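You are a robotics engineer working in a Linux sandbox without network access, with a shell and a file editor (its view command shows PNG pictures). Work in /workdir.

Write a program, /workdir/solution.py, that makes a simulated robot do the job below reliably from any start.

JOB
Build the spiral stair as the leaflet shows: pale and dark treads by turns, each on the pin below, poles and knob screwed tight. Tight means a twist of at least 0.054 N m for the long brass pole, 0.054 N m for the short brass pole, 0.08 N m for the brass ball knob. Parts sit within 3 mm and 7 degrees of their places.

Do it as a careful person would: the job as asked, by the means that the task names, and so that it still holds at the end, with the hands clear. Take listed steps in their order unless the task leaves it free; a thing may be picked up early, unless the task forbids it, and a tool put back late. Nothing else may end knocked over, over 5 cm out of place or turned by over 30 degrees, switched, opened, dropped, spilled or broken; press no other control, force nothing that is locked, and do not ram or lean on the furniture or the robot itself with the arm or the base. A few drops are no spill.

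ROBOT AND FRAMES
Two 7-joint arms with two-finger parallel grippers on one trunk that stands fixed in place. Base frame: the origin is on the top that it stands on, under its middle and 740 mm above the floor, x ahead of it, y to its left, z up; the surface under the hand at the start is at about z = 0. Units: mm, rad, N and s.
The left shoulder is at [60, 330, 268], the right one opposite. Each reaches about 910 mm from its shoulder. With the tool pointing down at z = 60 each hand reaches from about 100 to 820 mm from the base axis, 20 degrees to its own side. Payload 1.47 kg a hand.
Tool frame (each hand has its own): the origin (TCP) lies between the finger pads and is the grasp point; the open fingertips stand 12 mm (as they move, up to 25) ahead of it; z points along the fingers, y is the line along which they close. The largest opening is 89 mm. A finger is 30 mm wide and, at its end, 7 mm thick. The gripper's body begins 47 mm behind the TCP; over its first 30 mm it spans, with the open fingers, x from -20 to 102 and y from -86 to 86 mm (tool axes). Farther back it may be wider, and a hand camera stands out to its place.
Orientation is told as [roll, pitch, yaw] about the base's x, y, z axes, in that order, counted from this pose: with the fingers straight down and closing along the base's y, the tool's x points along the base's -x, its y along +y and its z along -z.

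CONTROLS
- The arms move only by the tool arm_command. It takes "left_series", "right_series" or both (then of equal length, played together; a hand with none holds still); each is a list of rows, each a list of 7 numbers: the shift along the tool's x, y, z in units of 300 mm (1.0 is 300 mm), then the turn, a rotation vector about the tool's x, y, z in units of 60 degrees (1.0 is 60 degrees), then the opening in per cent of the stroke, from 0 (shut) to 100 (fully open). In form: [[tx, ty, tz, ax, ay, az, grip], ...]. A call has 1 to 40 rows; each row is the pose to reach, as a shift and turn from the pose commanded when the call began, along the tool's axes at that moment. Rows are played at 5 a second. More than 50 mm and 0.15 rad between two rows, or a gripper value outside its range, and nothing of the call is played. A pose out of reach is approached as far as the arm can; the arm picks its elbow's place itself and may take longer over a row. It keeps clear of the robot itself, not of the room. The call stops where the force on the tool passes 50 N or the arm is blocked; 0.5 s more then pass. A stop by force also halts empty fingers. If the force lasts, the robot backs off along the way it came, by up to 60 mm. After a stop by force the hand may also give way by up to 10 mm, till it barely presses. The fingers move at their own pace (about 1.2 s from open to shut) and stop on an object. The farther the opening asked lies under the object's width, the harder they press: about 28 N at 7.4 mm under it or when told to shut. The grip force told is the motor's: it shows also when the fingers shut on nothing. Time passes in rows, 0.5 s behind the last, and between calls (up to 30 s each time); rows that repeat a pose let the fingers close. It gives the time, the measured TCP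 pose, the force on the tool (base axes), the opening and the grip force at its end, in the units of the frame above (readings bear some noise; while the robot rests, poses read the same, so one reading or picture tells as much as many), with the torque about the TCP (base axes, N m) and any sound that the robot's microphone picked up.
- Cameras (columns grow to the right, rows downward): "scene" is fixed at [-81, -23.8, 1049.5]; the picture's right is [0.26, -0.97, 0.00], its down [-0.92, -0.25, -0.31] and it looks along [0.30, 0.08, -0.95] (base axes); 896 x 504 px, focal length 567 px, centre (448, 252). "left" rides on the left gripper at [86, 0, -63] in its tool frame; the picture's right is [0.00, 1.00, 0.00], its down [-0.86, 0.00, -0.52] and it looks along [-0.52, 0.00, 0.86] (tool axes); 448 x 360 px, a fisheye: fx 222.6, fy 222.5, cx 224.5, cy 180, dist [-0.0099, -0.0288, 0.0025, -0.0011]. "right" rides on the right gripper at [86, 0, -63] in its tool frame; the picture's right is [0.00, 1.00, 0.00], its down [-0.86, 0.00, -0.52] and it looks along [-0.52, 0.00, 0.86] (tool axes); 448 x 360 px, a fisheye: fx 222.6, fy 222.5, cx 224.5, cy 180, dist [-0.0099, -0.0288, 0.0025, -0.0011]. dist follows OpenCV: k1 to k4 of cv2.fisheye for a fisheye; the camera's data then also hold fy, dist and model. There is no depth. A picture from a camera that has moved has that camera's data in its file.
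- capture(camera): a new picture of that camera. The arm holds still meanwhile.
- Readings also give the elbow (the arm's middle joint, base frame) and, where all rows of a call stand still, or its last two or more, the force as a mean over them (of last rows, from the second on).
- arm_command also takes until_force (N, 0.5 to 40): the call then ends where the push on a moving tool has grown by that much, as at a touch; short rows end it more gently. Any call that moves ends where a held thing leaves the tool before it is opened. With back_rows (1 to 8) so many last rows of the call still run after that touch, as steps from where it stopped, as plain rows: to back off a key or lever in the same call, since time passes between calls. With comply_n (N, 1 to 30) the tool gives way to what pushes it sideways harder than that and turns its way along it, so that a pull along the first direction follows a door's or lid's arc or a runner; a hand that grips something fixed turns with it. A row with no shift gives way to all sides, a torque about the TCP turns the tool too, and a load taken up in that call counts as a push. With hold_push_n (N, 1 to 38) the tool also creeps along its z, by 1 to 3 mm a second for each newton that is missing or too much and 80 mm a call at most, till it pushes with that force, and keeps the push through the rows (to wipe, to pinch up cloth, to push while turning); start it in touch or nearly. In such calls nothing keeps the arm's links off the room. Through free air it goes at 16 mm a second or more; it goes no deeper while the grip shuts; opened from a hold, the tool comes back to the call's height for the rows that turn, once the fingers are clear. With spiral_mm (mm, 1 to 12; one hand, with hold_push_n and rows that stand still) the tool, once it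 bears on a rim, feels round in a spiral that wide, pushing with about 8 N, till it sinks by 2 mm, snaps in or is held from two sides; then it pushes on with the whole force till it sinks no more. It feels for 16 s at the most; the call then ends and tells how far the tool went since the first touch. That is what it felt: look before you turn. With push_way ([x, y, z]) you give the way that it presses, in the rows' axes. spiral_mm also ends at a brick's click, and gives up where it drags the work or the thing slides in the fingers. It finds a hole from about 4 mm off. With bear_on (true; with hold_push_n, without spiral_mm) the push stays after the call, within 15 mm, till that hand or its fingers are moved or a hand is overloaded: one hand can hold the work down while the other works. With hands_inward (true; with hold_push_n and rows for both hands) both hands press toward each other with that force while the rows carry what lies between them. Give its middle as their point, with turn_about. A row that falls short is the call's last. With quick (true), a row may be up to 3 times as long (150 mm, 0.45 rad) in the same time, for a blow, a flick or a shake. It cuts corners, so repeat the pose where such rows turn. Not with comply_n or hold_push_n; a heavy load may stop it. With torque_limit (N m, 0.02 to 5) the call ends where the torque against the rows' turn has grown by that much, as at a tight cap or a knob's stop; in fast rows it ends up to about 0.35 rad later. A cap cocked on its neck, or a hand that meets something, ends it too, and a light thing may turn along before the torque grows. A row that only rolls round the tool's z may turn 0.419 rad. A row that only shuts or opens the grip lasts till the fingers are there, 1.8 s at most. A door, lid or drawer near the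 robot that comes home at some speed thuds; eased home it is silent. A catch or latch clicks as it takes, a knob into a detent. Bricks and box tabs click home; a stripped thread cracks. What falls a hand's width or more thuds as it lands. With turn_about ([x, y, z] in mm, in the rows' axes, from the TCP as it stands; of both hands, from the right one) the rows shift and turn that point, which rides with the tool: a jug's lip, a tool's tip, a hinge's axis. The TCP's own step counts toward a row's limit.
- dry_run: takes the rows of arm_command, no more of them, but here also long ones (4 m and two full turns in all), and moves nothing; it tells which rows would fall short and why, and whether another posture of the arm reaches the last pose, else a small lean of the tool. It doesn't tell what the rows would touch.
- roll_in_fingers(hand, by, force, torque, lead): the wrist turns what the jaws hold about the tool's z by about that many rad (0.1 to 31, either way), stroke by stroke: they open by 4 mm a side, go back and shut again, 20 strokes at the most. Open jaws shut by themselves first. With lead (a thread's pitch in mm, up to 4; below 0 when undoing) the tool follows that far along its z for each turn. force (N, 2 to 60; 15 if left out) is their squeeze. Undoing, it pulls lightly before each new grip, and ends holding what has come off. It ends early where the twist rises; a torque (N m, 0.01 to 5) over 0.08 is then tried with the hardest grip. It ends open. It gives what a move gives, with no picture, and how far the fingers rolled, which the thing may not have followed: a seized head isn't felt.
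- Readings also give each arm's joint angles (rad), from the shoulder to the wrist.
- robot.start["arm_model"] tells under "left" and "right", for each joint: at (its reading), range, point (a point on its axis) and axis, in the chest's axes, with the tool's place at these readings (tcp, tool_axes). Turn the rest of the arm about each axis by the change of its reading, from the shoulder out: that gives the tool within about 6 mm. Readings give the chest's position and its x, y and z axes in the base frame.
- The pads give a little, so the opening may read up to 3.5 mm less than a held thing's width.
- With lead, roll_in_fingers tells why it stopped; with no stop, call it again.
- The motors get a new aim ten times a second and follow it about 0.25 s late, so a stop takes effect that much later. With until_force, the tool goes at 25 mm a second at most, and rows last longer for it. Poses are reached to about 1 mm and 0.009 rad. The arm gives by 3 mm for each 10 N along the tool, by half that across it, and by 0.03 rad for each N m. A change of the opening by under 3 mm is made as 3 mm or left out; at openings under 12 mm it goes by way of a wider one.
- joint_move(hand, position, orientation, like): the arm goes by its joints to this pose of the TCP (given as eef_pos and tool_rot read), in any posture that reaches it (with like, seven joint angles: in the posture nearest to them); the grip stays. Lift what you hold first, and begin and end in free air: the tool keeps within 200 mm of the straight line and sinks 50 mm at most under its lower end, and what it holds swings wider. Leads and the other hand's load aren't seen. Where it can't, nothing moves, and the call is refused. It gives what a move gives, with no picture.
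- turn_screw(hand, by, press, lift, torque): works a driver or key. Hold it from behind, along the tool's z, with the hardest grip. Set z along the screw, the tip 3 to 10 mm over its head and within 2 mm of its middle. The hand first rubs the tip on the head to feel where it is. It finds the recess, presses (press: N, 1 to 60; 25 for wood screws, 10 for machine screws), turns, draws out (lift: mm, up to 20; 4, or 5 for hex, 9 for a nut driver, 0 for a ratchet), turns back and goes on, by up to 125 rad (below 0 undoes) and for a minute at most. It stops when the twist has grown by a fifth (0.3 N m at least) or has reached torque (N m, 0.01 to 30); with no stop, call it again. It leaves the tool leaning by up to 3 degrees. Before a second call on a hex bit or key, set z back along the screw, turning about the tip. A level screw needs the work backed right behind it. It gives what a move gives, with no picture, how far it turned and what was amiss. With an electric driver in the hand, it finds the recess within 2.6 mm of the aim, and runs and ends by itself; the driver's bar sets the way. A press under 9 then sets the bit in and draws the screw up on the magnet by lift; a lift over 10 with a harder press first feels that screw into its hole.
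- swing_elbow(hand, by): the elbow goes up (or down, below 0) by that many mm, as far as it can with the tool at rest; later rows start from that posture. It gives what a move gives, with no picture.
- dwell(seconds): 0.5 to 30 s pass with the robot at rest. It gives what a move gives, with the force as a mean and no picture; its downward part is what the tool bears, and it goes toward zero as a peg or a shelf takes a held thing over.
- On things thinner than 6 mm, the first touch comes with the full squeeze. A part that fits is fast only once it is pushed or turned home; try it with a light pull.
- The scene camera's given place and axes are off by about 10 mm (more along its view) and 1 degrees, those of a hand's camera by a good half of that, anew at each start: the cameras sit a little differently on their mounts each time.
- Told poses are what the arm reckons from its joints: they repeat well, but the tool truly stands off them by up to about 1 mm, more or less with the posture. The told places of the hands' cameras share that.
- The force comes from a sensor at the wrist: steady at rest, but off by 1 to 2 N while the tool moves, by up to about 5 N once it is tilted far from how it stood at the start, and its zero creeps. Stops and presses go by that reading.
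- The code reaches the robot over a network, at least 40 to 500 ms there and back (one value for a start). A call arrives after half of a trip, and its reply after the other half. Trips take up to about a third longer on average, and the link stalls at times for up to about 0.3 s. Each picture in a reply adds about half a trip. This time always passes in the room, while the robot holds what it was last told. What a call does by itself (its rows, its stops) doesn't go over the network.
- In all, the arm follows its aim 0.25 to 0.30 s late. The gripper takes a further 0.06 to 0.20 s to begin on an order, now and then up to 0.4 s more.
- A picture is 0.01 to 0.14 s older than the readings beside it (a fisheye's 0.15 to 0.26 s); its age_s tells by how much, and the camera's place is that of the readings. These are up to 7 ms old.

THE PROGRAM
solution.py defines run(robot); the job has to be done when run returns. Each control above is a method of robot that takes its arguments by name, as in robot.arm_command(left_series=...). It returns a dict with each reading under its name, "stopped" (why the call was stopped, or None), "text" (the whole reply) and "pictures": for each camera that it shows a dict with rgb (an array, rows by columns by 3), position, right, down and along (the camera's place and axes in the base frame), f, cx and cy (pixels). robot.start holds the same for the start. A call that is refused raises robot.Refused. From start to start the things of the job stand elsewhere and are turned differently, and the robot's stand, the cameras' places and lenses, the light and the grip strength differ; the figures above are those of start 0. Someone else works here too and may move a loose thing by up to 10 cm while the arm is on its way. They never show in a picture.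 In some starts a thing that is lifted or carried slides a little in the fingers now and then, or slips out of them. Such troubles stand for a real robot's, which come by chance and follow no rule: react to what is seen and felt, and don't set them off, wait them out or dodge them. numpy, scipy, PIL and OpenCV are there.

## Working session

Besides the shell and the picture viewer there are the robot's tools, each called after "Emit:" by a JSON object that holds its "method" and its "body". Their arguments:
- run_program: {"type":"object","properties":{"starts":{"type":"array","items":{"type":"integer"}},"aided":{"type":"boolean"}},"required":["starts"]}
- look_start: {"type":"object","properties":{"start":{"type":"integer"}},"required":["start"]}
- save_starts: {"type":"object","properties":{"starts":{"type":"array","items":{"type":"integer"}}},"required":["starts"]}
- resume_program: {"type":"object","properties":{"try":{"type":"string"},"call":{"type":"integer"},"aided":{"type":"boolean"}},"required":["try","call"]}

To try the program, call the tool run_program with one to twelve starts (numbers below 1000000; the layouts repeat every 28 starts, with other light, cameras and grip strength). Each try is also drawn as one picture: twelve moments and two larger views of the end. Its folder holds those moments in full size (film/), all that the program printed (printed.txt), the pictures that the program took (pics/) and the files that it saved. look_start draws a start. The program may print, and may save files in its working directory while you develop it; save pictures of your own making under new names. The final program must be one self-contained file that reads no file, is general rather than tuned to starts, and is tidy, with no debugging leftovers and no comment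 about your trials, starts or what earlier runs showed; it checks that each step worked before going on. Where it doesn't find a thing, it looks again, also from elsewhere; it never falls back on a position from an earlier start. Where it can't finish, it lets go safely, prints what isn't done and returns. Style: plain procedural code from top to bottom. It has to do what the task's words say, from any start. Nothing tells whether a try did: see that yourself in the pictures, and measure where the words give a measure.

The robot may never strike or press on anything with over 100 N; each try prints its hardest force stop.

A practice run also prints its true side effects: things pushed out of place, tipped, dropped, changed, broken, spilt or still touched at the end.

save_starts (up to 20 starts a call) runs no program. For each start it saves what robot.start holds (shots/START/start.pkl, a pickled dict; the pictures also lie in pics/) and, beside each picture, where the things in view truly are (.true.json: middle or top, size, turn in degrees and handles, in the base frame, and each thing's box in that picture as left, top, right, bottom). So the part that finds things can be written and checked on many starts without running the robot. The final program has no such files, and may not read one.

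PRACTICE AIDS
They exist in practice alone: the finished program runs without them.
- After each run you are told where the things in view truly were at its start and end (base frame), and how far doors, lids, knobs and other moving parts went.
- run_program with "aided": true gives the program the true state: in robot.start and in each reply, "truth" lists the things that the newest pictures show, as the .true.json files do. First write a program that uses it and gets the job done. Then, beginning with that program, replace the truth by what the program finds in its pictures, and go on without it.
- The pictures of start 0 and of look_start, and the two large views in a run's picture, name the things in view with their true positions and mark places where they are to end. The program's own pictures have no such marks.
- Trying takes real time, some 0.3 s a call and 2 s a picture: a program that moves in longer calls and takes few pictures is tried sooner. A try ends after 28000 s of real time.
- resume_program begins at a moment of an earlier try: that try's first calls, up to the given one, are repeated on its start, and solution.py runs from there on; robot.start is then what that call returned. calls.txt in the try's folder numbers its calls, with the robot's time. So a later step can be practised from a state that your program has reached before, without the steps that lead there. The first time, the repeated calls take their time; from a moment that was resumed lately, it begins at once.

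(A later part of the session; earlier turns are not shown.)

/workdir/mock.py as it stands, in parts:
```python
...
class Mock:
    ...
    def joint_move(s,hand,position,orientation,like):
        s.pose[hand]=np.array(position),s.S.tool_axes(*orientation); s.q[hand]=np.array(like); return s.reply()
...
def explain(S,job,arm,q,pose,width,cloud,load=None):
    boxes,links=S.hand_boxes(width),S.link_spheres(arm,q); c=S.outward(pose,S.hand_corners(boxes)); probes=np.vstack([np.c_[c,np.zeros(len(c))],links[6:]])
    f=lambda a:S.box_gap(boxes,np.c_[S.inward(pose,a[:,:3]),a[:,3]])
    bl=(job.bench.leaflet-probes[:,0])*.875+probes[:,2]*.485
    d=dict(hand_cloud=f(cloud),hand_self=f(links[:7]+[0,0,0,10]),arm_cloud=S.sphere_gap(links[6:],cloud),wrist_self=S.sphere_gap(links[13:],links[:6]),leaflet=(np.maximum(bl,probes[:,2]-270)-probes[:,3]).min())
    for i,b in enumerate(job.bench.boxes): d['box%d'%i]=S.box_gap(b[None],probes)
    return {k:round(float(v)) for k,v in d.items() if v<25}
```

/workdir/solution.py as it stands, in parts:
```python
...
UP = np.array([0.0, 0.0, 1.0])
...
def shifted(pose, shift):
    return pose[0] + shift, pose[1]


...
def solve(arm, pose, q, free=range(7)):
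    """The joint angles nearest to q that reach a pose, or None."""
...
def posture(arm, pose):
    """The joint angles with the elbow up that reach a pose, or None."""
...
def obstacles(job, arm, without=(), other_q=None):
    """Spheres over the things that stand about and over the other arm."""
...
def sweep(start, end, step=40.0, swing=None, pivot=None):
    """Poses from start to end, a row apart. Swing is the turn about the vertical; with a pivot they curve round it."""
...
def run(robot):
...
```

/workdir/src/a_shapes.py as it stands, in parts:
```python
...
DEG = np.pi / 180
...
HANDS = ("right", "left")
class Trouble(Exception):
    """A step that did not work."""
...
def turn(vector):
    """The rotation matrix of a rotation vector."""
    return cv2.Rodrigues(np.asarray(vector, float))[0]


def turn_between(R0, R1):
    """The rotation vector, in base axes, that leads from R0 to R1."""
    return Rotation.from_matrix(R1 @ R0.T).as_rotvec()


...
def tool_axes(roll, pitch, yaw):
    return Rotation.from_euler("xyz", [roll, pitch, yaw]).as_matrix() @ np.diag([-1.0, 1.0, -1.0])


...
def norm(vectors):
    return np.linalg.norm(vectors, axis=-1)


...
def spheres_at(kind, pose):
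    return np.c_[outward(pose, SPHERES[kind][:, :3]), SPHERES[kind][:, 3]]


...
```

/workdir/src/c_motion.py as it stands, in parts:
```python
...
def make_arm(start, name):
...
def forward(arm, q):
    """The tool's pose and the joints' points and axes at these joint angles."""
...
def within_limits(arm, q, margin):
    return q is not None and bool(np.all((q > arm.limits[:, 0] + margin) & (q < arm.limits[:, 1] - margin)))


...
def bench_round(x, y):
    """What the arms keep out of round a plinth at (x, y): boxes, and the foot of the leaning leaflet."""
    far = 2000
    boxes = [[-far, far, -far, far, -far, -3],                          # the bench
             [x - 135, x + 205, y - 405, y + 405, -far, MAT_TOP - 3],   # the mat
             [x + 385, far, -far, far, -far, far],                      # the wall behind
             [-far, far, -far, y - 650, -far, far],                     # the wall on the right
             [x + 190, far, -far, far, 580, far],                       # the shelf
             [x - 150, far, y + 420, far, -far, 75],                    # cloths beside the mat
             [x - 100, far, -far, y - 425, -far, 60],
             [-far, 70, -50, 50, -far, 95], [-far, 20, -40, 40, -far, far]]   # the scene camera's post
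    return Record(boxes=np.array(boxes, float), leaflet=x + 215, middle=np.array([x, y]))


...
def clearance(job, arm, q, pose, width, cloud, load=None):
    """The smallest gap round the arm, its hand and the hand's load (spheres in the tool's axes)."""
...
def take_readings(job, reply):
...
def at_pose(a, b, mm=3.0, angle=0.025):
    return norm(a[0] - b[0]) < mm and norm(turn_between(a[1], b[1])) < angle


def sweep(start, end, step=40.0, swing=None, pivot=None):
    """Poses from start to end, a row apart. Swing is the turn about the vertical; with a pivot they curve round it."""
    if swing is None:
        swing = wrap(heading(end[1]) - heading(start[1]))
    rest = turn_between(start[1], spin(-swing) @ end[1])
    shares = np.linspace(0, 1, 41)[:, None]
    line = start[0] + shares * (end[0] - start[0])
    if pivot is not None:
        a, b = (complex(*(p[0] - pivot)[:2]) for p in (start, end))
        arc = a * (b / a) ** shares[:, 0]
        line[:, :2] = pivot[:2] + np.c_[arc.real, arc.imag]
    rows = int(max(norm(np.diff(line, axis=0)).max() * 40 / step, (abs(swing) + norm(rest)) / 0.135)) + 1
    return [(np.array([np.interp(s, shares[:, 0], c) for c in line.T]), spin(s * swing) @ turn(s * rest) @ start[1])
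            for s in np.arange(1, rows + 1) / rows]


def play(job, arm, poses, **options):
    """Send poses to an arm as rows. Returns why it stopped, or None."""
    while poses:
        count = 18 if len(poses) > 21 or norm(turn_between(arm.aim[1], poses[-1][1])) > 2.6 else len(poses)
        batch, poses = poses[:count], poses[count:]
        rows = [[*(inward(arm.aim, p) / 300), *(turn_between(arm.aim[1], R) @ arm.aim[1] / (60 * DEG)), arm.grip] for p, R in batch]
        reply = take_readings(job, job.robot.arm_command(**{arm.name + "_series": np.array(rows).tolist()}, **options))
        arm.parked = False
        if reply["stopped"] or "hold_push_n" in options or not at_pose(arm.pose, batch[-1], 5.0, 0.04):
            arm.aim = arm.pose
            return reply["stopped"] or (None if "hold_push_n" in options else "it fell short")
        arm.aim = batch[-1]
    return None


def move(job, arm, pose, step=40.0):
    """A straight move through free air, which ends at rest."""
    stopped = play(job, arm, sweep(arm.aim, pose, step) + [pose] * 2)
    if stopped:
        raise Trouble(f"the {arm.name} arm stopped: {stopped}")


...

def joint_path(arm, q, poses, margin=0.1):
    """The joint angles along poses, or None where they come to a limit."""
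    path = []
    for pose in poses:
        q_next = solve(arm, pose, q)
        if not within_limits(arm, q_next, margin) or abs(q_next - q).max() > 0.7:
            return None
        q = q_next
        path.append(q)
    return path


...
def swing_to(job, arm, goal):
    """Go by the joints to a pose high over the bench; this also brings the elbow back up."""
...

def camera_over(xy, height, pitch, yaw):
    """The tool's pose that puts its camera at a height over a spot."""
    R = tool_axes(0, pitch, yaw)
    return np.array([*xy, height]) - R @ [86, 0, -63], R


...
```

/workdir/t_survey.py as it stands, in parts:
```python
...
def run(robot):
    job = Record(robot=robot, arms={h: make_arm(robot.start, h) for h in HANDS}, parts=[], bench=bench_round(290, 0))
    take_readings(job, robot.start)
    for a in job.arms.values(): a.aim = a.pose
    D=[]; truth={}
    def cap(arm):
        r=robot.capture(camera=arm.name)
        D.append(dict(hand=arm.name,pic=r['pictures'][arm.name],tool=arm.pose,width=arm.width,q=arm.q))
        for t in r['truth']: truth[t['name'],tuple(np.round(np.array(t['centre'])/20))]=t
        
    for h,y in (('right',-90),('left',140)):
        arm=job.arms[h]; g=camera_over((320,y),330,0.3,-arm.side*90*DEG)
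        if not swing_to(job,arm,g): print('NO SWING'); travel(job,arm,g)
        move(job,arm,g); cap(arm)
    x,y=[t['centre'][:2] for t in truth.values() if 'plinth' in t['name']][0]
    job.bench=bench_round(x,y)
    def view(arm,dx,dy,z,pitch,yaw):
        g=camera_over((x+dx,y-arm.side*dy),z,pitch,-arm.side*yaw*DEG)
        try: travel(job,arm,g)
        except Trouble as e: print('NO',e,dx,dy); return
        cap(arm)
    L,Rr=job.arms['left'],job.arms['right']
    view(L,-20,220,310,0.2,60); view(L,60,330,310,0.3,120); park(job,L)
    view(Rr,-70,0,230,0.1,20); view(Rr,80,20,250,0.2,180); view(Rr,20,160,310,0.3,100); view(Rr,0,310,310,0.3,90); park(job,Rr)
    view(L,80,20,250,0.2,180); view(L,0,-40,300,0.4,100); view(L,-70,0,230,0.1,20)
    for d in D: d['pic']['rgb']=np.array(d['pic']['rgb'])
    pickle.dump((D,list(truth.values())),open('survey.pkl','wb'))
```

```bash
cd /workdir; export OMP_NUM_THREADS=1; cat > /tmp/b.py <<'E'
import sys,io,contextlib,os; sys.path.insert(0,'/workdir')
import solution as S; from solution import *; from mock import *
robot=Mock(S,18); old=S.find_route
def fr(job,arm,goal,**k):
    r=old(job,arm,goal,**k)
    if r is None:
        print('q',arm.q.round(2),posture(arm,goal).round(2)); over=shifted(goal,(arm.aim[0][2]-goal[0][2])*UP)
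        ps=sweep(arm.aim,over,35)+sweep(over,goal,25); q=arm.q
        for p in ps:
            q=solve(arm,p,q); print(p[0].round(),q.round(2),explain(S,job,arm,q,p,89,obstacles(job,arm)))
    return r
S.find_route=fr
run(robot); os.remove('survey.pkl')
E
python /tmp/b.py | grep -v ELBOW
```

```text
q [-0.56 -0.68  0.19  2.56  0.13  1.26 -1.32] [ 0.88 -0.25  0.    2.51 -0.22  0.76  1.03]
[330. 385. 250.] [-0.53 -0.74  0.25  2.58  0.19  1.28 -1.19] {}
[331. 351. 250.] [-0.51 -0.79  0.32  2.6   0.26  1.3  -1.06] {}
[331. 316. 250.] [-0.48 -0.84  0.39  2.61  0.34  1.31 -0.93] {}
[331. 282. 250.] [-0.45 -0.88  0.46  2.61  0.41  1.31 -0.79] {}
[331. 247. 250.] [-0.43 -0.91  0.54  2.6   0.48  1.31 -0.65] {}
[332. 213. 250.] [-0.42 -0.93  0.63  2.59  0.55  1.31 -0.51] {}
[332. 178. 250.] [-0.41 -0.95  0.71  2.56  0.61  1.3  -0.37] {}
[332. 144. 250.] [-0.42 -0.96  0.8   2.51  0.67  1.3  -0.22] {}
[333. 109. 250.] [-0.44 -0.96  0.89  2.46  0.71  1.29 -0.08] {}
[333.  75. 250.] [-0.47 -0.97  0.98  2.39  0.75  1.29  0.06] {'box8': 20}
[333.  40. 250.] [-0.51 -0.98  1.07  2.31  0.78  1.29  0.2 ] {'box8': -2}
[333.  40. 230.] [-0.51 -0.98  1.11  2.35  0.81  1.25  0.2 ] {'box8': -4}
[333.  40. 211.] [-0.51 -0.98  1.15  2.39  0.84  1.2   0.19] {'box8': -7}
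[333.  40. 191.] [-0.52 -0.98  1.2   2.42  0.88  1.15  0.18] {'box8': -9}
[333.  40. 171.] [-0.53 -0.97  1.26  2.45  0.92  1.1   0.17] {'box8': -12}
NO no clear way for the left arm 80 20
```

```bash
cd /workdir; cat > t_jm.py <<'E'
import pickle
def run(robot):
    job = Record(robot=robot, arms={h: make_arm(robot.start, h) for h in HANDS}, parts=[], bench=bench_round(325, -80))
    take_readings(job, robot.start)
    for a in job.arms.values(): a.aim = a.pose
    arm=job.arms['right']; L=[arm.q]
    for g in ((np.array([250,-500,200.]),tool_axes(0,0.4,-200*DEG)),(np.array([400,-60,200.]),tool_axes(0,0.4,-10*DEG))):
        print(swing_to(job,arm,g)); L.append(arm.q)
    pickle.dump((arm,L),open('q.pkl','wb')) if 0 else None
    print(np.array(L).round(3).tolist())
E
cat src/a_shapes.py src/c_motion.py t_jm.py > solution.py
```

```text
(no output)
```

Emit:
{"method": "run_program", "body": {"starts": [21], "aided": true}}

```text
start 21: the program ran to its end; ended at 6 s after 2 calls; force stops 0; side effects: none; picture: runs/018_start21/film.png
truly, at the start (base frame, mm): pale maple tread middle [244.0, -341.0, 42.0], turned 80.0 degrees; dark walnut tread middle [179.0, 22.0, 39.0], turned -7.0 degrees; pale maple tread middle [361.0, -222.0, 42.0], turned -15.0 degrees; dark walnut tread middle [466.0, 178.0, 42.0], turned -15.0 degrees; pale maple tread middle [466.0, 78.0, 42.0], turned -15.0 degrees; dark walnut tread middle [179.0, -204.0, 39.0], turned 112.0 degrees; pale maple tread middle [256.0, 178.0, 42.0], turned -15.0 degrees; dark walnut tread middle [361.0, -322.0, 42.0], turned -15.0 degrees; pale maple tread middle [474.0, -108.0, 42.0], turned -10.0 degrees; dark walnut tread middle [361.0, 178.0, 42.0], turned -15.0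 degrees; pale maple tread middle [361.0, 78.0, 42.0], turned -15.0 degrees; railed landing middle [509.0, -391.0, 45.0], turned -114.0 degrees; long brass pole middle [438.0, 265.0, 74.0], turned 90.0 degrees; short brass pole middle [382.0, 265.0, 58.0], turned 90.0 degrees; brass ball knob middle [258.0, 264.0, 21.0], turned 66.0 degrees; slate plinth middle [325.0, -80.0, 29.0], turned -90.0 degrees
truly, at the end (base frame, mm): pale maple tread middle [244.0, -341.0, 42.0], turned 80.0 degrees; dark walnut tread middle [179.0, 22.0, 39.0], turned -7.0 degrees; pale maple tread middle [361.0, -222.0, 42.0], turned -15.0 degrees; dark walnut tread middle [466.0, 178.0, 42.0], turned -15.0 degrees; pale maple tread middle [466.0, 78.0, 42.0], turned -15.0 degrees; dark walnut tread middle [179.0, -204.0, 39.0], turned 112.0 degrees; pale maple tread middle [256.0, 178.0, 42.0], turned -15.0 degrees; dark walnut tread middle [361.0, -322.0, 42.0], turned -15.0 degrees; pale maple tread middle [474.0, -108.0, 42.0], turned -10.0 degrees; dark walnut tread middle [361.0, 178.0, 42.0], turned -15.0 degrees; pale maple tread middle [361.0, 78.0, 42.0], turned -15.0 degrees; railed landing middle [509.0, -391.0, 45.0], turned -114.0 degrees; long brass pole middle [438.0, 265.0, 74.0], turned 90.0 degrees; short brass pole middle [382.0, 265.0, 58.0], turned 90.0 degrees; brass ball knob middle [258.0, 264.0, 21.0], turned 66.0 degrees; slate plinth middle [325.0, -80.0, 29.0], turned -90.0 degrees
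True
True
[[0.639, -0.183, 0.047, 2.077, 0.009, 1.248, -2.459], [-0.86, -1.192, -0.024, 3.051, 0.215, 0.942, -0.62], [0.506, 0.145, 0.03, 1.934, 0.258, 1.379, -2.522]]
```

```bash
cd /workdir; ls runs/018*/film; cat runs/018*/calls.txt
```

```text
00_0s.png
01_0s.png
02_0s.png
03_6s.png
04_6s.png
05_6s.png
06_6s.png
07_6s.png
08_6s.png
09_6s.png
10_6s.png
11_6s.png
1 2.9 s joint_move
2 6.0 s joint_move
```

```bash
cd /workdir; export OMP_NUM_THREADS=1; python - <<'E'
s=open('src/c_motion.py').read()
a=s.index('def sweep('); b=s.index('def play(')
s=s[:a]+'''def sweep(start, end, step=40.0):
    """Poses along the straight way from start to end, a row apart."""
    shift, swing = end[0] - start[0], turn_between(start[1], end[1])
    rows = int(max(norm(shift) / step, norm(swing) / 0.13)) + 1
    return [(start[0] + share * shift, turn(share * swing) @ start[1]) for share in np.arange(1, rows + 1) / rows]


'''+s[b:]
s=s.replace('''        count = 18 if len(poses) > 21 or norm(turn_between(arm.aim[1], poses[-1][1])) > 2.6 else len(poses)
        batch, poses = poses[:count], poses[count:]
''','''        batch, poses = poses[:40], poses[40:]
''')
a=s.index('def joint_path('); b=s.index('def camera_over(')
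s=s[:a]+'''def line_gap(job, arm, q, poses, width, cloud, load=None):
    """The smallest gap along poses that are played as rows, and the joint angles at their end."""
    gap = np.inf
    for pose in poses:
        q = solve(arm, pose, q)
        if not within_limits(arm, q, 0.06):
            return -np.inf, None
        gap = min(gap, clearance(job, arm, q, pose, width, cloud, load))
    return gap, q


def find_route(job, arm, goal, margin=14.0):
    """The lowest clear way to a pose: straight up, across by the joints, straight down. None if there is none."""
    cloud, width = obstacles(job, arm), max(arm.width, arm.grip * 0.89)
    load = None if arm.held is None else spheres_at(arm.held.kind, arm.in_hand)
    q_goal = posture(arm, goal)
    if not within_limits(arm, q_goal, 0.08):
        return None
    at_start, at_goal = (min(margin, clearance(job, arm, q, pose, width, cloud, load)) - 3
                         for q, pose in ((arm.q, arm.aim), (q_goal, goal)))
    for height in [goal[0][2]] + [h for h in range(120, 441, 40) if h > goal[0][2] + 10]:
        top, over = (shifted(pose, max(height - pose[0][2], 0) * UP) for pose in (arm.aim, goal))
        rising, q_top = line_gap(job, arm, arm.q, sweep(arm.aim, top, 25), width, cloud, load)
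        q_over = posture(arm, over)
        if rising < at_start or not within_limits(arm, q_over, 0.08):
            continue
        if line_gap(job, arm, q_over, sweep(over, goal, 25), width, cloud, load)[0] < max(at_goal, 1):
            continue
        for via in ([], [(q_top + q_over) / 2 + [0, -0.35, 0, 0.25, 0, 0, 0]]):
            stops = [q_top] + via + [q_over]
            way = [q for a, b in zip(stops, stops[1:]) for q in np.linspace(a, b, int(abs(b - a).max() / 0.06) + 2)[1:]]
            needs = np.interp(range(len(way)), [0, 3, max(len(way) - 4, 4), max(len(way), 5)], [at_start, margin, margin, at_goal])
            if all(within_limits(arm, q, 0.05) and clearance(job, arm, q, forward(arm, q)[0], width, cloud, load) > need
                   for q, need in zip(way, needs)):
                return top, stops, over
    return None


def travel(job, arm, goal):
    """Bring a hand, with what it holds, to a pose in free air."""
    route = find_route(job, arm, goal)
    if route is None:
        raise Trouble(f"no clear way for the {arm.name} arm")
    top, stops, over = route
    if not at_pose(arm.aim, top):
        move(job, arm, top)
    hops = [q for a, b in zip(stops, stops[1:]) for q in np.linspace(a, b, int(abs(b - a).max() / 1.3) + 2)[1:]]
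    for q, pose in zip(hops, [forward(arm, q)[0] for q in hops[:-1]] + [over]):
        angles = Rotation.from_matrix(pose[1] @ tool_axes(0, 0, 0).T).as_euler("xyz")
        try:
            reply = job.robot.joint_move(hand=arm.name, position=pose[0].tolist(), orientation=angles.tolist(), like=q.tolist())
        except job.robot.Refused as refusal:
            raise Trouble(f"the {arm.name} arm cannot go there: {refusal}")
        take_readings(job, reply)
        arm.aim, arm.parked = pose if at_pose(arm.pose, pose) else arm.pose, False
        if reply["stopped"]:
            raise Trouble(f"the {arm.name} arm stopped: {reply['stopped']}")
    move(job, arm, goal)


'''+s[b:]
open('src/c_motion.py','w').write(s)
s=open('t_survey.py').read()
s=s.replace("""        if not swing_to(job,arm,g): print('NO SWING'); travel(job,arm,g)
        move(job,arm,g); cap(arm)""","        travel(job,arm,g); cap(arm)")
open('t_survey.py','w').write(s)
E
cat src/a_shapes.py src/c_motion.py t_survey.py > solution.py; python /tmp/a.py | cut -c1-150 | tr '\n' ';'
```

```text
0 [] 40 55 0.2;1 [] 36 55 0.2;2 [] 36 55 0.2;3 [] 36 55 0.2;4 [] 36 55 0.2;5 [] 37 55 0.2;6 no clear way for the right arm;6 [] 0 0 0.1;7 no clear way for the right arm;7 [] 0 0 0.0;8 [] 36 55 0.2;9 no clear way for the right arm;9 [] 0 0 0.0;10 [] 40 55 0.2;11 no clear way for the right arm;11 [] 0 0 0.0;12 [] 36 55 0.2;13 [] 40 55 0.2;14 [] 37 55 0.2;15 no clear way for the right arm;15 [] 0 0 0.1;16 [] 38 55 0.2;17 [] 36 55 0.2;18 [] 39 55 0.3;19 no clear way for the right arm;19 [] 0 0 0.0;20 no clear way for the right arm;20 [] 0 0 0.1;21 [] 36 55 0.2;22 [] 36 55 0.2;23 [] 37 55 0.2;24 [] 39 55 0.3;25 no clear way for the right arm;25 [] 0 0 0.0;26 no clear way for the left arm;26 [] 3 3 0.1;27 no clear way for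 the right arm;27 [] 0 0 0.1;;
```

```bash
cd /workdir; export OMP_NUM_THREADS=1; python - <<'E'
s=open('src/c_motion.py').read()
s=s.replace("""            needs = np.interp(range(len(way)), [0, 3, max(len(way) - 4, 4), max(len(way), 5)], [at_start, margin, margin, at_goal])
""","""            ramp = 2.5 * np.arange(len(way))
            needs = np.minimum(np.minimum(at_start + ramp, at_goal + ramp[::-1]), margin)
""")
open('src/c_motion.py','w').write(s)
E
cat src/a_shapes.py src/c_motion.py t_survey.py > solution.py; python /tmp/a.py | cut -c1-150 | tr '\n' ';'
```

```text
0 [] 39 55 0.2;1 [] 36 55 0.2;2 [] 36 55 0.2;3 [] 36 55 0.2;4 [] 36 55 0.2;5 [] 37 55 0.2;6 [] 39 55 0.2;7 no clear way for the right arm;7 [] 0 0 0.0;8 [] 36 55 0.2;9 no clear way for the right arm;9 [] 0 0 0.0;10 [] 39 55 0.2;11 no clear way for the right arm;11 [] 0 0 0.0;12 [] 36 55 0.2;13 [] 39 55 0.2;14 [] 37 55 0.2;15 [] 39 55 0.2;16 [] 38 55 0.2;17 [] 36 55 0.2;18 [] 39 55 0.2;19 no clear way for the right arm;19 [] 0 0 0.0;20 [] 39 55 0.2;21 [] 36 55 0.2;22 [] 36 55 0.2;23 [] 37 55 0.2;24 [] 39 55 0.2;25 no clear way for the right arm;25 [] 0 0 0.0;26 [] 39 55 0.2;27 [] 39 55 0.2;;
```

```bash
cd /workdir; export OMP_NUM_THREADS=1; cat > /tmp/b.py <<'E'
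import sys; sys.path.insert(0,'/workdir')
import solution as S; from solution import *; from mock import *
for i in (7,19):
    robot=Mock(S,i)
    job = Record(robot=robot, arms={h: make_arm(robot.start, h) for h in HANDS}, parts=[], bench=bench_round(290, 0))
    take_readings(job, robot.start)
    for a in job.arms.values(): a.aim = a.pose
    for h,y in (('right',-90),):
        arm=job.arms[h]; g=camera_over((320,y),330,0.3,-arm.side*90*DEG); qg=posture(arm,g); print(h,qg.round(2))
        for q in np.linspace(arm.q,qg,20)[:9]: print(forward(arm,q)[0][0].round(),explain(S,job,arm,q,forward(arm,q)[0],89,obstacles(job,arm)))
E
python /tmp/b.py
```

```text
right [ 0.42 -0.67  0.    2.63  0.31  1.08 -1.29]
[506. -11. 298.] {'box4': -23}
[496. -18. 299.] {'box4': -24}
[487. -25. 300.] {'box4': -25}
[477. -33. 300.] {'box4': -25}
[467. -41. 300.] {'box4': -21}
[458. -50. 299.] {'box4': -15}
[448. -58. 299.] {'box4': -7}
[438. -67. 297.] {'box4': 1}
[429. -76. 296.] {'box4': 10}
right [ 0.42 -0.67  0.    2.63  0.31  1.08 -1.29]
[458.  62. 259.] {'box4': 19}
[454.  49. 264.] {'box4': 16}
[449.  35. 269.] {'box4': 13}
[444.  22. 273.] {'box4': 12}
[438.   8. 276.] {'box4': 12}
[432.  -5. 279.] {'box4': 14}
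[426. -18. 281.] {'box4': 17}
[419. -30. 282.] {'box4': 21}
[412. -43. 283.] {}
```

```bash
cd /workdir; export OMP_NUM_THREADS=1; python - <<'E'
s=open('src/c_motion.py').read()
a=s.index('def find_route('); b=s.index('def travel(')
s=s[:a]+'''def find_route(job, arm, goal, margin=14.0):
    """The lowest roomy way to a pose: straight up, across by the joints, straight down. None if there is none."""
    cloud, width = obstacles(job, arm), max(arm.width, arm.grip * 0.89)
    load = None if arm.held is None else spheres_at(arm.held.kind, arm.in_hand)
    q_goal = posture(arm, goal)
    if not within_limits(arm, q_goal, 0.08):
        return None
    at_start, at_goal = (min(margin, clearance(job, arm, q, pose, width, cloud, load)) - 3
                         for q, pose in ((arm.q, arm.aim), (q_goal, goal)))
    best, least_lack = None, 8.0
    for height in [goal[0][2]] + [h for h in range(120, 441, 40) if h > goal[0][2] + 10]:
        top, over = (shifted(pose, max(height - pose[0][2], 0) * UP) for pose in (arm.aim, goal))
        rising, q_top = line_gap(job, arm, arm.q, sweep(arm.aim, top, 25), width, cloud, load)
        q_over = posture(arm, over)
        if rising < at_start or not within_limits(arm, q_over, 0.08):
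            continue
        if line_gap(job, arm, q_over, sweep(over, goal, 25), width, cloud, load)[0] < max(at_goal, 1):
            continue
        for via in ([], [(q_top + q_over) / 2 + [0, -0.35, 0, 0.25, 0, 0, 0]]):
            stops = [q_top] + via + [q_over]
            way = [q for a, b in zip(stops, stops[1:]) for q in np.linspace(a, b, int(abs(b - a).max() / 0.06) + 2)[1:]]
            ramp, lack = 2.0 * np.arange(len(way)), 0.0
            for q, need in zip(way, np.minimum(np.minimum(at_start + ramp, at_goal + ramp[::-1]), margin)):
                gap = clearance(job, arm, q, forward(arm, q)[0], width, cloud, load) if within_limits(arm, q, 0.05) else -np.inf
                lack = max(lack, need - gap if gap > min(at_start, 2) else np.inf)
                if lack >= least_lack:
                    break
            if lack < least_lack:
                best, least_lack = (top, stops, over), lack
            if lack == 0:
                return best
    return best


'''+s[b:]
s=s.replace("[x + 190, far, -far, far, 580, far], ","[x + 200, far, -far, far, 590, far], ")
open('src/c_motion.py','w').write(s)
E
sed -i 's/bench_round(290, 0)/bench_round(320, 0)/' t_survey.py
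cat src/a_shapes.py src/c_motion.py t_survey.py > solution.py; python /tmp/a.py | cut -c1-150 | tr '\n' ';'
```

```text
0 [] 39 55 0.2;1 [] 36 55 0.2;2 [] 36 55 0.2;3 [] 36 55 0.2;4 [] 36 55 0.2;5 [] 37 55 0.2;6 [] 39 55 0.2;7 [] 39 55 0.2;8 [] 36 55 0.2;9 [] 37 55 0.2;10 [] 39 55 0.2;11 [] 36 55 0.2;12 [] 36 55 0.2;13 [] 39 55 0.2;14 [] 37 55 0.2;15 [] 39 55 0.2;16 [] 38 55 0.2;17 [] 36 55 0.2;18 [] 39 55 0.2;19 [] 39 55 0.2;20 [] 39 55 0.2;21 [] 36 55 0.2;22 [] 36 55 0.2;23 [] 37 55 0.2;24 [] 39 55 0.2;25 [] 37 55 0.2;26 [] 39 55 0.2;27 [] 39 55 0.2;;
```

Emit:
{"method": "run_program", "body": {"starts": [0,11,15,17,27,8], "aided": true}}

```text
start 0: the program ran to its end; ended at 65 s after 50 calls; force stops 0; side effects: none; picture: runs/019_start0/film.png
truly, at the start (base frame, mm): pale maple tread middle [206.0, -242.0, 42.0], turned 114.0 degrees; dark walnut tread middle [172.0, 109.0, 32.0], turned -132.0 degrees; pale maple tread middle [361.0, -122.0, 42.0], turned -15.0 degrees; dark walnut tread middle [458.0, 249.0, 42.0], turned -130.0 degrees; pale maple tread middle [459.0, 124.0, 42.0], turned -74.0 degrees; dark walnut tread middle [171.0, -36.0, 34.0], turned 62.0 degrees; pale maple tread middle [256.0, 278.0, 42.0], turned -15.0 degrees; dark walnut tread middle [337.0, -240.0, 42.0], turned -6.0 degrees; pale maple tread middle [466.0, -122.0, 42.0], turned -15.0 degrees; dark walnut tread middle [345.0, 296.0, 42.0], turned 88.0 degrees; pale maple tread middle [351.0, 179.0, 42.0], turned -152.0 degrees; railed landing middle [471.0, -233.0, 45.0], turned -143.0 degrees; long brass pole middle [438.0, 365.0, 74.0], turned 90.0 degrees; short brass pole middle [382.0, 365.0, 58.0], turned 90.0 degrees; brass ball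 knob middle [308.0, 386.0, 21.0], turned -80.0 degrees; teal t-shirt middle [304.0, 545.0, 34.0], its own corners (two of the hem, then the upper outer ends) [[373.0, 545.0, 2.0], [316.0, 545.0, 1.0], [275.0, 639.0, 1.0], [363.0, 463.0, 5.0]], the middle of its top edge [213.0, 550.0, 2.0], 21% lying open
truly, at the end (base frame, mm): pale maple tread middle [206.0, -242.0, 42.0], turned 114.0 degrees; dark walnut tread middle [172.0, 109.0, 32.0], turned -132.0 degrees; pale maple tread middle [361.0, -122.0, 42.0], turned -15.0 degrees; dark walnut tread middle [458.0, 249.0, 42.0], turned -130.0 degrees; pale maple tread middle [459.0, 124.0, 42.0], turned -74.0 degrees; dark walnut tread middle [171.0, -36.0, 34.0], turned 62.0 degrees; pale maple tread middle [256.0, 278.0, 42.0], turned -15.0 degrees; dark walnut tread middle [337.0, -240.0, 42.0], turned -6.0 degrees; pale maple tread middle [466.0, -122.0, 42.0], turned -15.0 degrees; dark walnut tread middle [345.0, 296.0, 42.0], turned 88.0 degrees; pale maple tread middle [351.0, 179.0, 42.0], turned -152.0 degrees; railed landing middle [471.0, -233.0, 45.0], turned -143.0 degrees; long brass pole middle [438.0, 365.0, 74.0], turned 90.0 degrees; short brass pole middle [382.0, 365.0, 58.0], turned 90.0 degrees; brass ball knob middle [308.0, 386.0, 21.0], turned -80.0 degrees; slate plinth middle [325.0, 20.0, 29.0], turned -90.0 degrees

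start 11: the program ran to its end; ended at 56 s after 47 calls; force stops 0; side effects: none; picture: runs/019_start11/film.png
truly, at the start (base frame, mm): pale maple tread middle [196.0, -281.0, 42.0], turned -42.0 degrees; dark walnut tread middle [206.0, 128.0, 42.0], turned -15.0 degrees; pale maple tread middle [311.0, -172.0, 42.0], turned -15.0 degrees; dark walnut tread middle [416.0, 228.0, 42.0], turned -15.0 degrees; pale maple tread middle [421.0, 5.0, 42.0], turned 129.0 degrees; dark walnut tread middle [107.0, -168.0, 32.0], turned -13.0 degrees; pale maple tread middle [206.0, 228.0, 42.0], turned -15.0 degrees; dark walnut tread middle [311.0, -272.0, 42.0], turned -15.0 degrees; pale maple tread middle [412.0, -160.0, 42.0], turned 97.0 degrees; dark walnut tread middle [311.0, 228.0, 42.0], turned -15.0 degrees; pale maple tread middle [353.0, 113.0, 42.0], turned 30.0 degrees; railed landing middle [394.0, -384.0, 45.0], turned 140.0 degrees; long brass pole middle [388.0, 315.0, 74.0], turned 90.0 degrees; short brass pole middle [332.0, 315.0, 58.0], turned 90.0 degrees; brass ball knob middle [273.0, 313.0, 21.0], turned 23.0 degrees; stair leaflet middle [594.0, -24.0, 133.0], turned -90.0 degrees
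truly, at the end (base frame, mm): pale maple tread middle [196.0, -281.0, 42.0], turned -42.0 degrees; dark walnut tread middle [206.0, 128.0, 42.0], turned -15.0 degrees; pale maple tread middle [311.0, -172.0, 42.0], turned -15.0 degrees; dark walnut tread middle [416.0, 228.0, 42.0], turned -15.0 degrees; pale maple tread middle [421.0, 5.0, 42.0], turned 129.0 degrees; dark walnut tread middle [107.0, -168.0, 32.0], turned -13.0 degrees; pale maple tread middle [206.0, 228.0, 42.0], turned -15.0 degrees; dark walnut tread middle [311.0, -272.0, 42.0], turned -15.0 degrees; pale maple tread middle [412.0, -160.0, 42.0], turned 97.0 degrees; dark walnut tread middle [311.0, 228.0, 42.0], turned -15.0 degrees; pale maple tread middle [353.0, 113.0, 42.0], turned 30.0 degrees; railed landing middle [394.0, -384.0, 45.0], turned 140.0 degrees; long brass pole middle [388.0, 315.0, 74.0], turned 90.0 degrees; short brass pole middle [332.0, 315.0, 58.0], turned 90.0 degrees; brass ball knob middle [273.0, 313.0, 21.0], turned 23.0 degrees; slate plinth middle [275.0, -30.0, 29.0], turned -90.0 degrees

start 15: the program ran to its end; ended at 70 s after 50 calls; force stops 0; side effects: none; picture: runs/019_start15/film.png
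truly, at the start (base frame, mm): pale maple tread middle [151.0, -215.0, 34.0], turned 28.0 degrees; dark walnut tread middle [260.0, 170.0, 42.0], turned 107.0 degrees; pale maple tread middle [361.0, -122.0, 42.0], turned -15.0 degrees; dark walnut tread middle [466.0, 278.0, 42.0], turned -15.0 degrees; pale maple tread middle [465.0, 102.0, 42.0], turned 110.0 degrees; dark walnut tread middle [202.0, -117.0, 42.0], turned 80.0 degrees; pale maple tread middle [256.0, 278.0, 42.0], turned -15.0 degrees; dark walnut tread middle [337.0, -231.0, 42.0], turned 148.0 degrees; pale maple tread middle [466.0, -122.0, 42.0], turned -15.0 degrees; dark walnut tread middle [361.0, 278.0, 42.0], turned -15.0 degrees; pale maple tread middle [361.0, 178.0, 42.0], turned -15.0 degrees; railed landing middle [477.0, -268.0, 45.0], turned 26.0 degrees; long brass pole middle [438.0, 365.0, 74.0], turned 90.0 degrees; short brass pole middle [382.0, 365.0, 58.0], turned 90.0 degrees; brass ball knob middle [290.0, 365.0, 26.0], turned 90.0 degrees; teal t-shirt middle [304.0, 545.0, 34.0], its own corners (two of the hem, then the upper outer ends) [[373.0, 545.0, 2.0], [316.0, 545.0, 1.0], [275.0, 639.0, 1.0], [363.0, 463.0, 5.0]], the middle of its top edge [213.0, 550.0, 2.0], 21% lying open
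truly, at the end (base frame, mm): pale maple tread middle [151.0, -215.0, 34.0], turned 28.0 degrees; dark walnut tread middle [260.0, 170.0, 42.0], turned 107.0 degrees; pale maple tread middle [361.0, -122.0, 42.0], turned -15.0 degrees; pale maple tread middle [465.0, 102.0, 42.0], turned 110.0 degrees; dark walnut tread middle [202.0, -117.0, 42.0], turned 80.0 degrees; pale maple tread middle [256.0, 278.0, 42.0], turned -15.0 degrees; dark walnut tread middle [337.0, -231.0, 42.0], turned 148.0 degrees; pale maple tread middle [466.0, -122.0, 42.0], turned -15.0 degrees; dark walnut tread middle [361.0, 278.0, 42.0], turned -15.0 degrees; pale maple tread middle [361.0, 178.0, 42.0], turned -15.0 degrees; railed landing middle [477.0, -268.0, 45.0], turned 26.0 degrees; long brass pole middle [438.0, 365.0, 74.0], turned 90.0 degrees; short brass pole middle [382.0, 365.0, 58.0], turned 90.0 degrees; brass ball knob middle [290.0, 365.0, 26.0], turned 90.0 degrees; slate plinth middle [325.0, 20.0, 29.0], turned -90.0 degrees; stair job board middle [360.0, 20.0, 16.0], turned -90.0 degrees

start 17: the program ran to its end; ended at 61 s after 47 calls; force stops 0; side effects: none; picture: runs/019_start17/film.png
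truly, at the start (base frame, mm): pale maple tread middle [247.0, -344.0, 42.0], turned 173.0 degrees; dark walnut tread middle [256.0, 78.0, 42.0], turned -15.0 degrees; pale maple tread middle [361.0, -222.0, 42.0], turned -15.0 degrees; dark walnut tread middle [466.0, 178.0, 42.0], turned -15.0 degrees; pale maple tread middle [472.0, 47.0, 42.0], turned -93.0 degrees; dark walnut tread middle [152.0, -220.0, 32.0], turned 84.0 degrees; pale maple tread middle [256.0, 178.0, 42.0], turned -15.0 degrees; dark walnut tread middle [361.0, -322.0, 42.0], turned -15.0 degrees; pale maple tread middle [473.0, -216.0, 42.0], turned 171.0 degrees; dark walnut tread middle [361.0, 178.0, 42.0], turned -15.0 degrees; pale maple tread middle [361.0, 78.0, 42.0], turned -15.0 degrees; railed landing middle [508.0, -411.0, 45.0], turned -163.0 degrees; long brass pole middle [438.0, 265.0, 74.0], turned 90.0 degrees; short brass pole middle [382.0, 265.0, 58.0], turned 90.0 degrees; brass ball knob middle [294.0, 338.0, 16.0], turned 86.0 degrees; stair leaflet middle [639.0, -98.0, 133.0], turned -89.0 degrees
truly, at the end (base frame, mm): pale maple tread middle [247.0, -344.0, 42.0], turned 173.0 degrees; dark walnut tread middle [256.0, 78.0, 42.0], turned -15.0 degrees; pale maple tread middle [361.0, -222.0, 42.0], turned -15.0 degrees; dark walnut tread middle [466.0, 178.0, 42.0], turned -15.0 degrees; pale maple tread middle [472.0, 47.0, 42.0], turned -93.0 degrees; dark walnut tread middle [152.0, -220.0, 32.0], turned 84.0 degrees; pale maple tread middle [256.0, 178.0, 42.0], turned -15.0 degrees; dark walnut tread middle [361.0, -322.0, 42.0], turned -15.0 degrees; pale maple tread middle [473.0, -216.0, 42.0], turned 171.0 degrees; dark walnut tread middle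 [361.0, 178.0, 42.0], turned -15.0 degrees; pale maple tread middle [361.0, 78.0, 42.0], turned -15.0 degrees; railed landing middle [508.0, -411.0, 45.0], turned -163.0 degrees; long brass pole middle [438.0, 265.0, 74.0], turned 90.0 degrees; short brass pole middle [382.0, 265.0, 58.0], turned 90.0 degrees; brass ball knob middle [294.0, 338.0, 16.0], turned 86.0 degrees; slate plinth middle [325.0, -80.0, 29.0], turned -90.0 degrees

start 27: the program ran to its end; ended at 87 s after 50 calls; force stops 0; side effects: none; picture: runs/019_start27/film.png
truly, at the start (base frame, mm): pale maple tread middle [157.0, -232.0, 37.0], turned 154.0 degrees; dark walnut tread middle [168.0, 116.0, 32.0], turned 92.0 degrees; pale maple tread middle [361.0, -122.0, 42.0], turned -15.0 degrees; dark walnut tread middle [464.0, 280.0, 42.0], turned -81.0 degrees; pale maple tread middle [476.0, 135.0, 42.0], turned -53.0 degrees; dark walnut tread middle [185.0, -129.0, 39.0], turned -91.0 degrees; pale maple tread middle [256.0, 278.0, 42.0], turned -15.0 degrees; dark walnut tread middle [288.0, -235.0, 42.0], turned 20.0 degrees; pale maple tread middle [466.0, -46.0, 42.0], turned -73.0 degrees; dark walnut tread middle [361.0, 278.0, 42.0], turned -15.0 degrees; pale maple tread middle [332.0, 170.0, 42.0], turned 45.0 degrees; railed landing middle [479.0, -246.0, 45.0], turned 167.0 degrees; long brass pole middle [438.0, 365.0, 74.0], turned 90.0 degrees; short brass pole middle [382.0, 365.0, 58.0], turned 90.0 degrees; brass ball knob middle [264.0, 357.0, 21.0], turned -154.0 degrees; stair leaflet middle [639.0, 20.0, 133.0], turned -90.0 degrees
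truly, at the end (base frame, mm): pale maple tread middle [157.0, -232.0, 37.0], turned 154.0 degrees; dark walnut tread middle [168.0, 116.0, 32.0], turned 92.0 degrees; pale maple tread middle [361.0, -122.0, 42.0], turned -15.0 degrees; dark walnut tread middle [464.0, 280.0, 42.0], turned -81.0 degrees; pale maple tread middle [476.0, 135.0, 42.0], turned -53.0 degrees; dark walnut tread middle [185.0, -129.0, 39.0], turned -91.0 degrees; pale maple tread middle [256.0, 278.0, 42.0], turned -15.0 degrees; dark walnut tread middle [288.0, -235.0, 42.0], turned 20.0 degrees; pale maple tread middle [466.0, -46.0, 42.0], turned -73.0 degrees; dark walnut tread middle [361.0, 278.0, 42.0], turned -15.0 degrees; pale maple tread middle [332.0, 170.0, 42.0], turned 45.0 degrees; railed landing middle [479.0, -246.0, 45.0], turned 167.0 degrees; long brass pole middle [438.0, 365.0, 74.0], turned 90.0 degrees; short brass pole middle [382.0, 365.0, 58.0], turned 90.0 degrees; brass ball knob middle [264.0, 357.0, 21.0], turned -154.0 degrees; slate plinth middle [325.0, 20.0, 29.0], turned -90.0 degrees

start 8: the program ran to its end; ended at 69 s after 47 calls; force stops 0; side effects: none; picture: runs/019_start8/film.png
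truly, at the start (base frame, mm): pale maple tread middle [179.0, -322.0, 38.0], turned 93.0 degrees; dark walnut tread middle [278.0, 77.0, 42.0], turned 99.0 degrees; pale maple tread middle [363.0, -220.0, 42.0], turned 113.0 degrees; dark walnut tread middle [525.0, 230.0, 42.0], turned 45.0 degrees; pale maple tread middle [455.0, 79.0, 42.0], turned 173.0 degrees; dark walnut tread middle [206.0, -217.0, 42.0], turned 35.0 degrees; pale maple tread middle [256.0, 178.0, 42.0], turned -15.0 degrees; dark walnut tread middle [317.0, -316.0, 42.0], turned 11.0 degrees; pale maple tread middle [466.0, -222.0, 42.0], turned -15.0 degrees; dark walnut tread middle [388.0, 170.0, 42.0], turned -88.0 degrees; pale maple tread middle [360.0, 76.0, 42.0], turned -89.0 degrees; railed landing middle [474.0, -324.0, 45.0], turned -35.0 degrees; long brass pole middle [438.0, 265.0, 74.0], turned 90.0 degrees; short brass pole middle [382.0, 265.0, 58.0], turned 90.0 degrees; brass ball knob middle [265.0, 248.0, 21.0], turned -108.0 degrees; slate plinth middle [325.0, -80.0, 29.0], turned -90.0 degrees
truly, at the end (base frame, mm): pale maple tread middle [179.0, -322.0, 38.0], turned 93.0 degrees; dark walnut tread middle [278.0, 77.0, 42.0], turned 99.0 degrees; pale maple tread middle [363.0, -220.0, 42.0], turned 113.0 degrees; dark walnut tread middle [525.0, 230.0, 42.0], turned 45.0 degrees; pale maple tread middle [455.0, 79.0, 42.0], turned 173.0 degrees; dark walnut tread middle [206.0, -217.0, 42.0], turned 35.0 degrees; pale maple tread middle [256.0, 178.0, 42.0], turned -15.0 degrees; dark walnut tread middle [317.0, -316.0, 42.0], turned 11.0 degrees; pale maple tread middle [466.0, -222.0, 42.0], turned -15.0 degrees; dark walnut tread middle [388.0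, 170.0, 42.0], turned -88.0 degrees; pale maple tread middle [360.0, 76.0, 42.0], turned -89.0 degrees; railed landing middle [474.0, -324.0, 45.0], turned -35.0 degrees; long brass pole middle [438.0, 265.0, 74.0], turned 90.0 degrees; short brass pole middle [382.0, 265.0, 58.0], turned 90.0 degrees; brass ball knob middle [265.0, 248.0, 21.0], turned -108.0 degrees; slate plinth middle [325.0, -80.0, 29.0], turned -90.0 degrees
```

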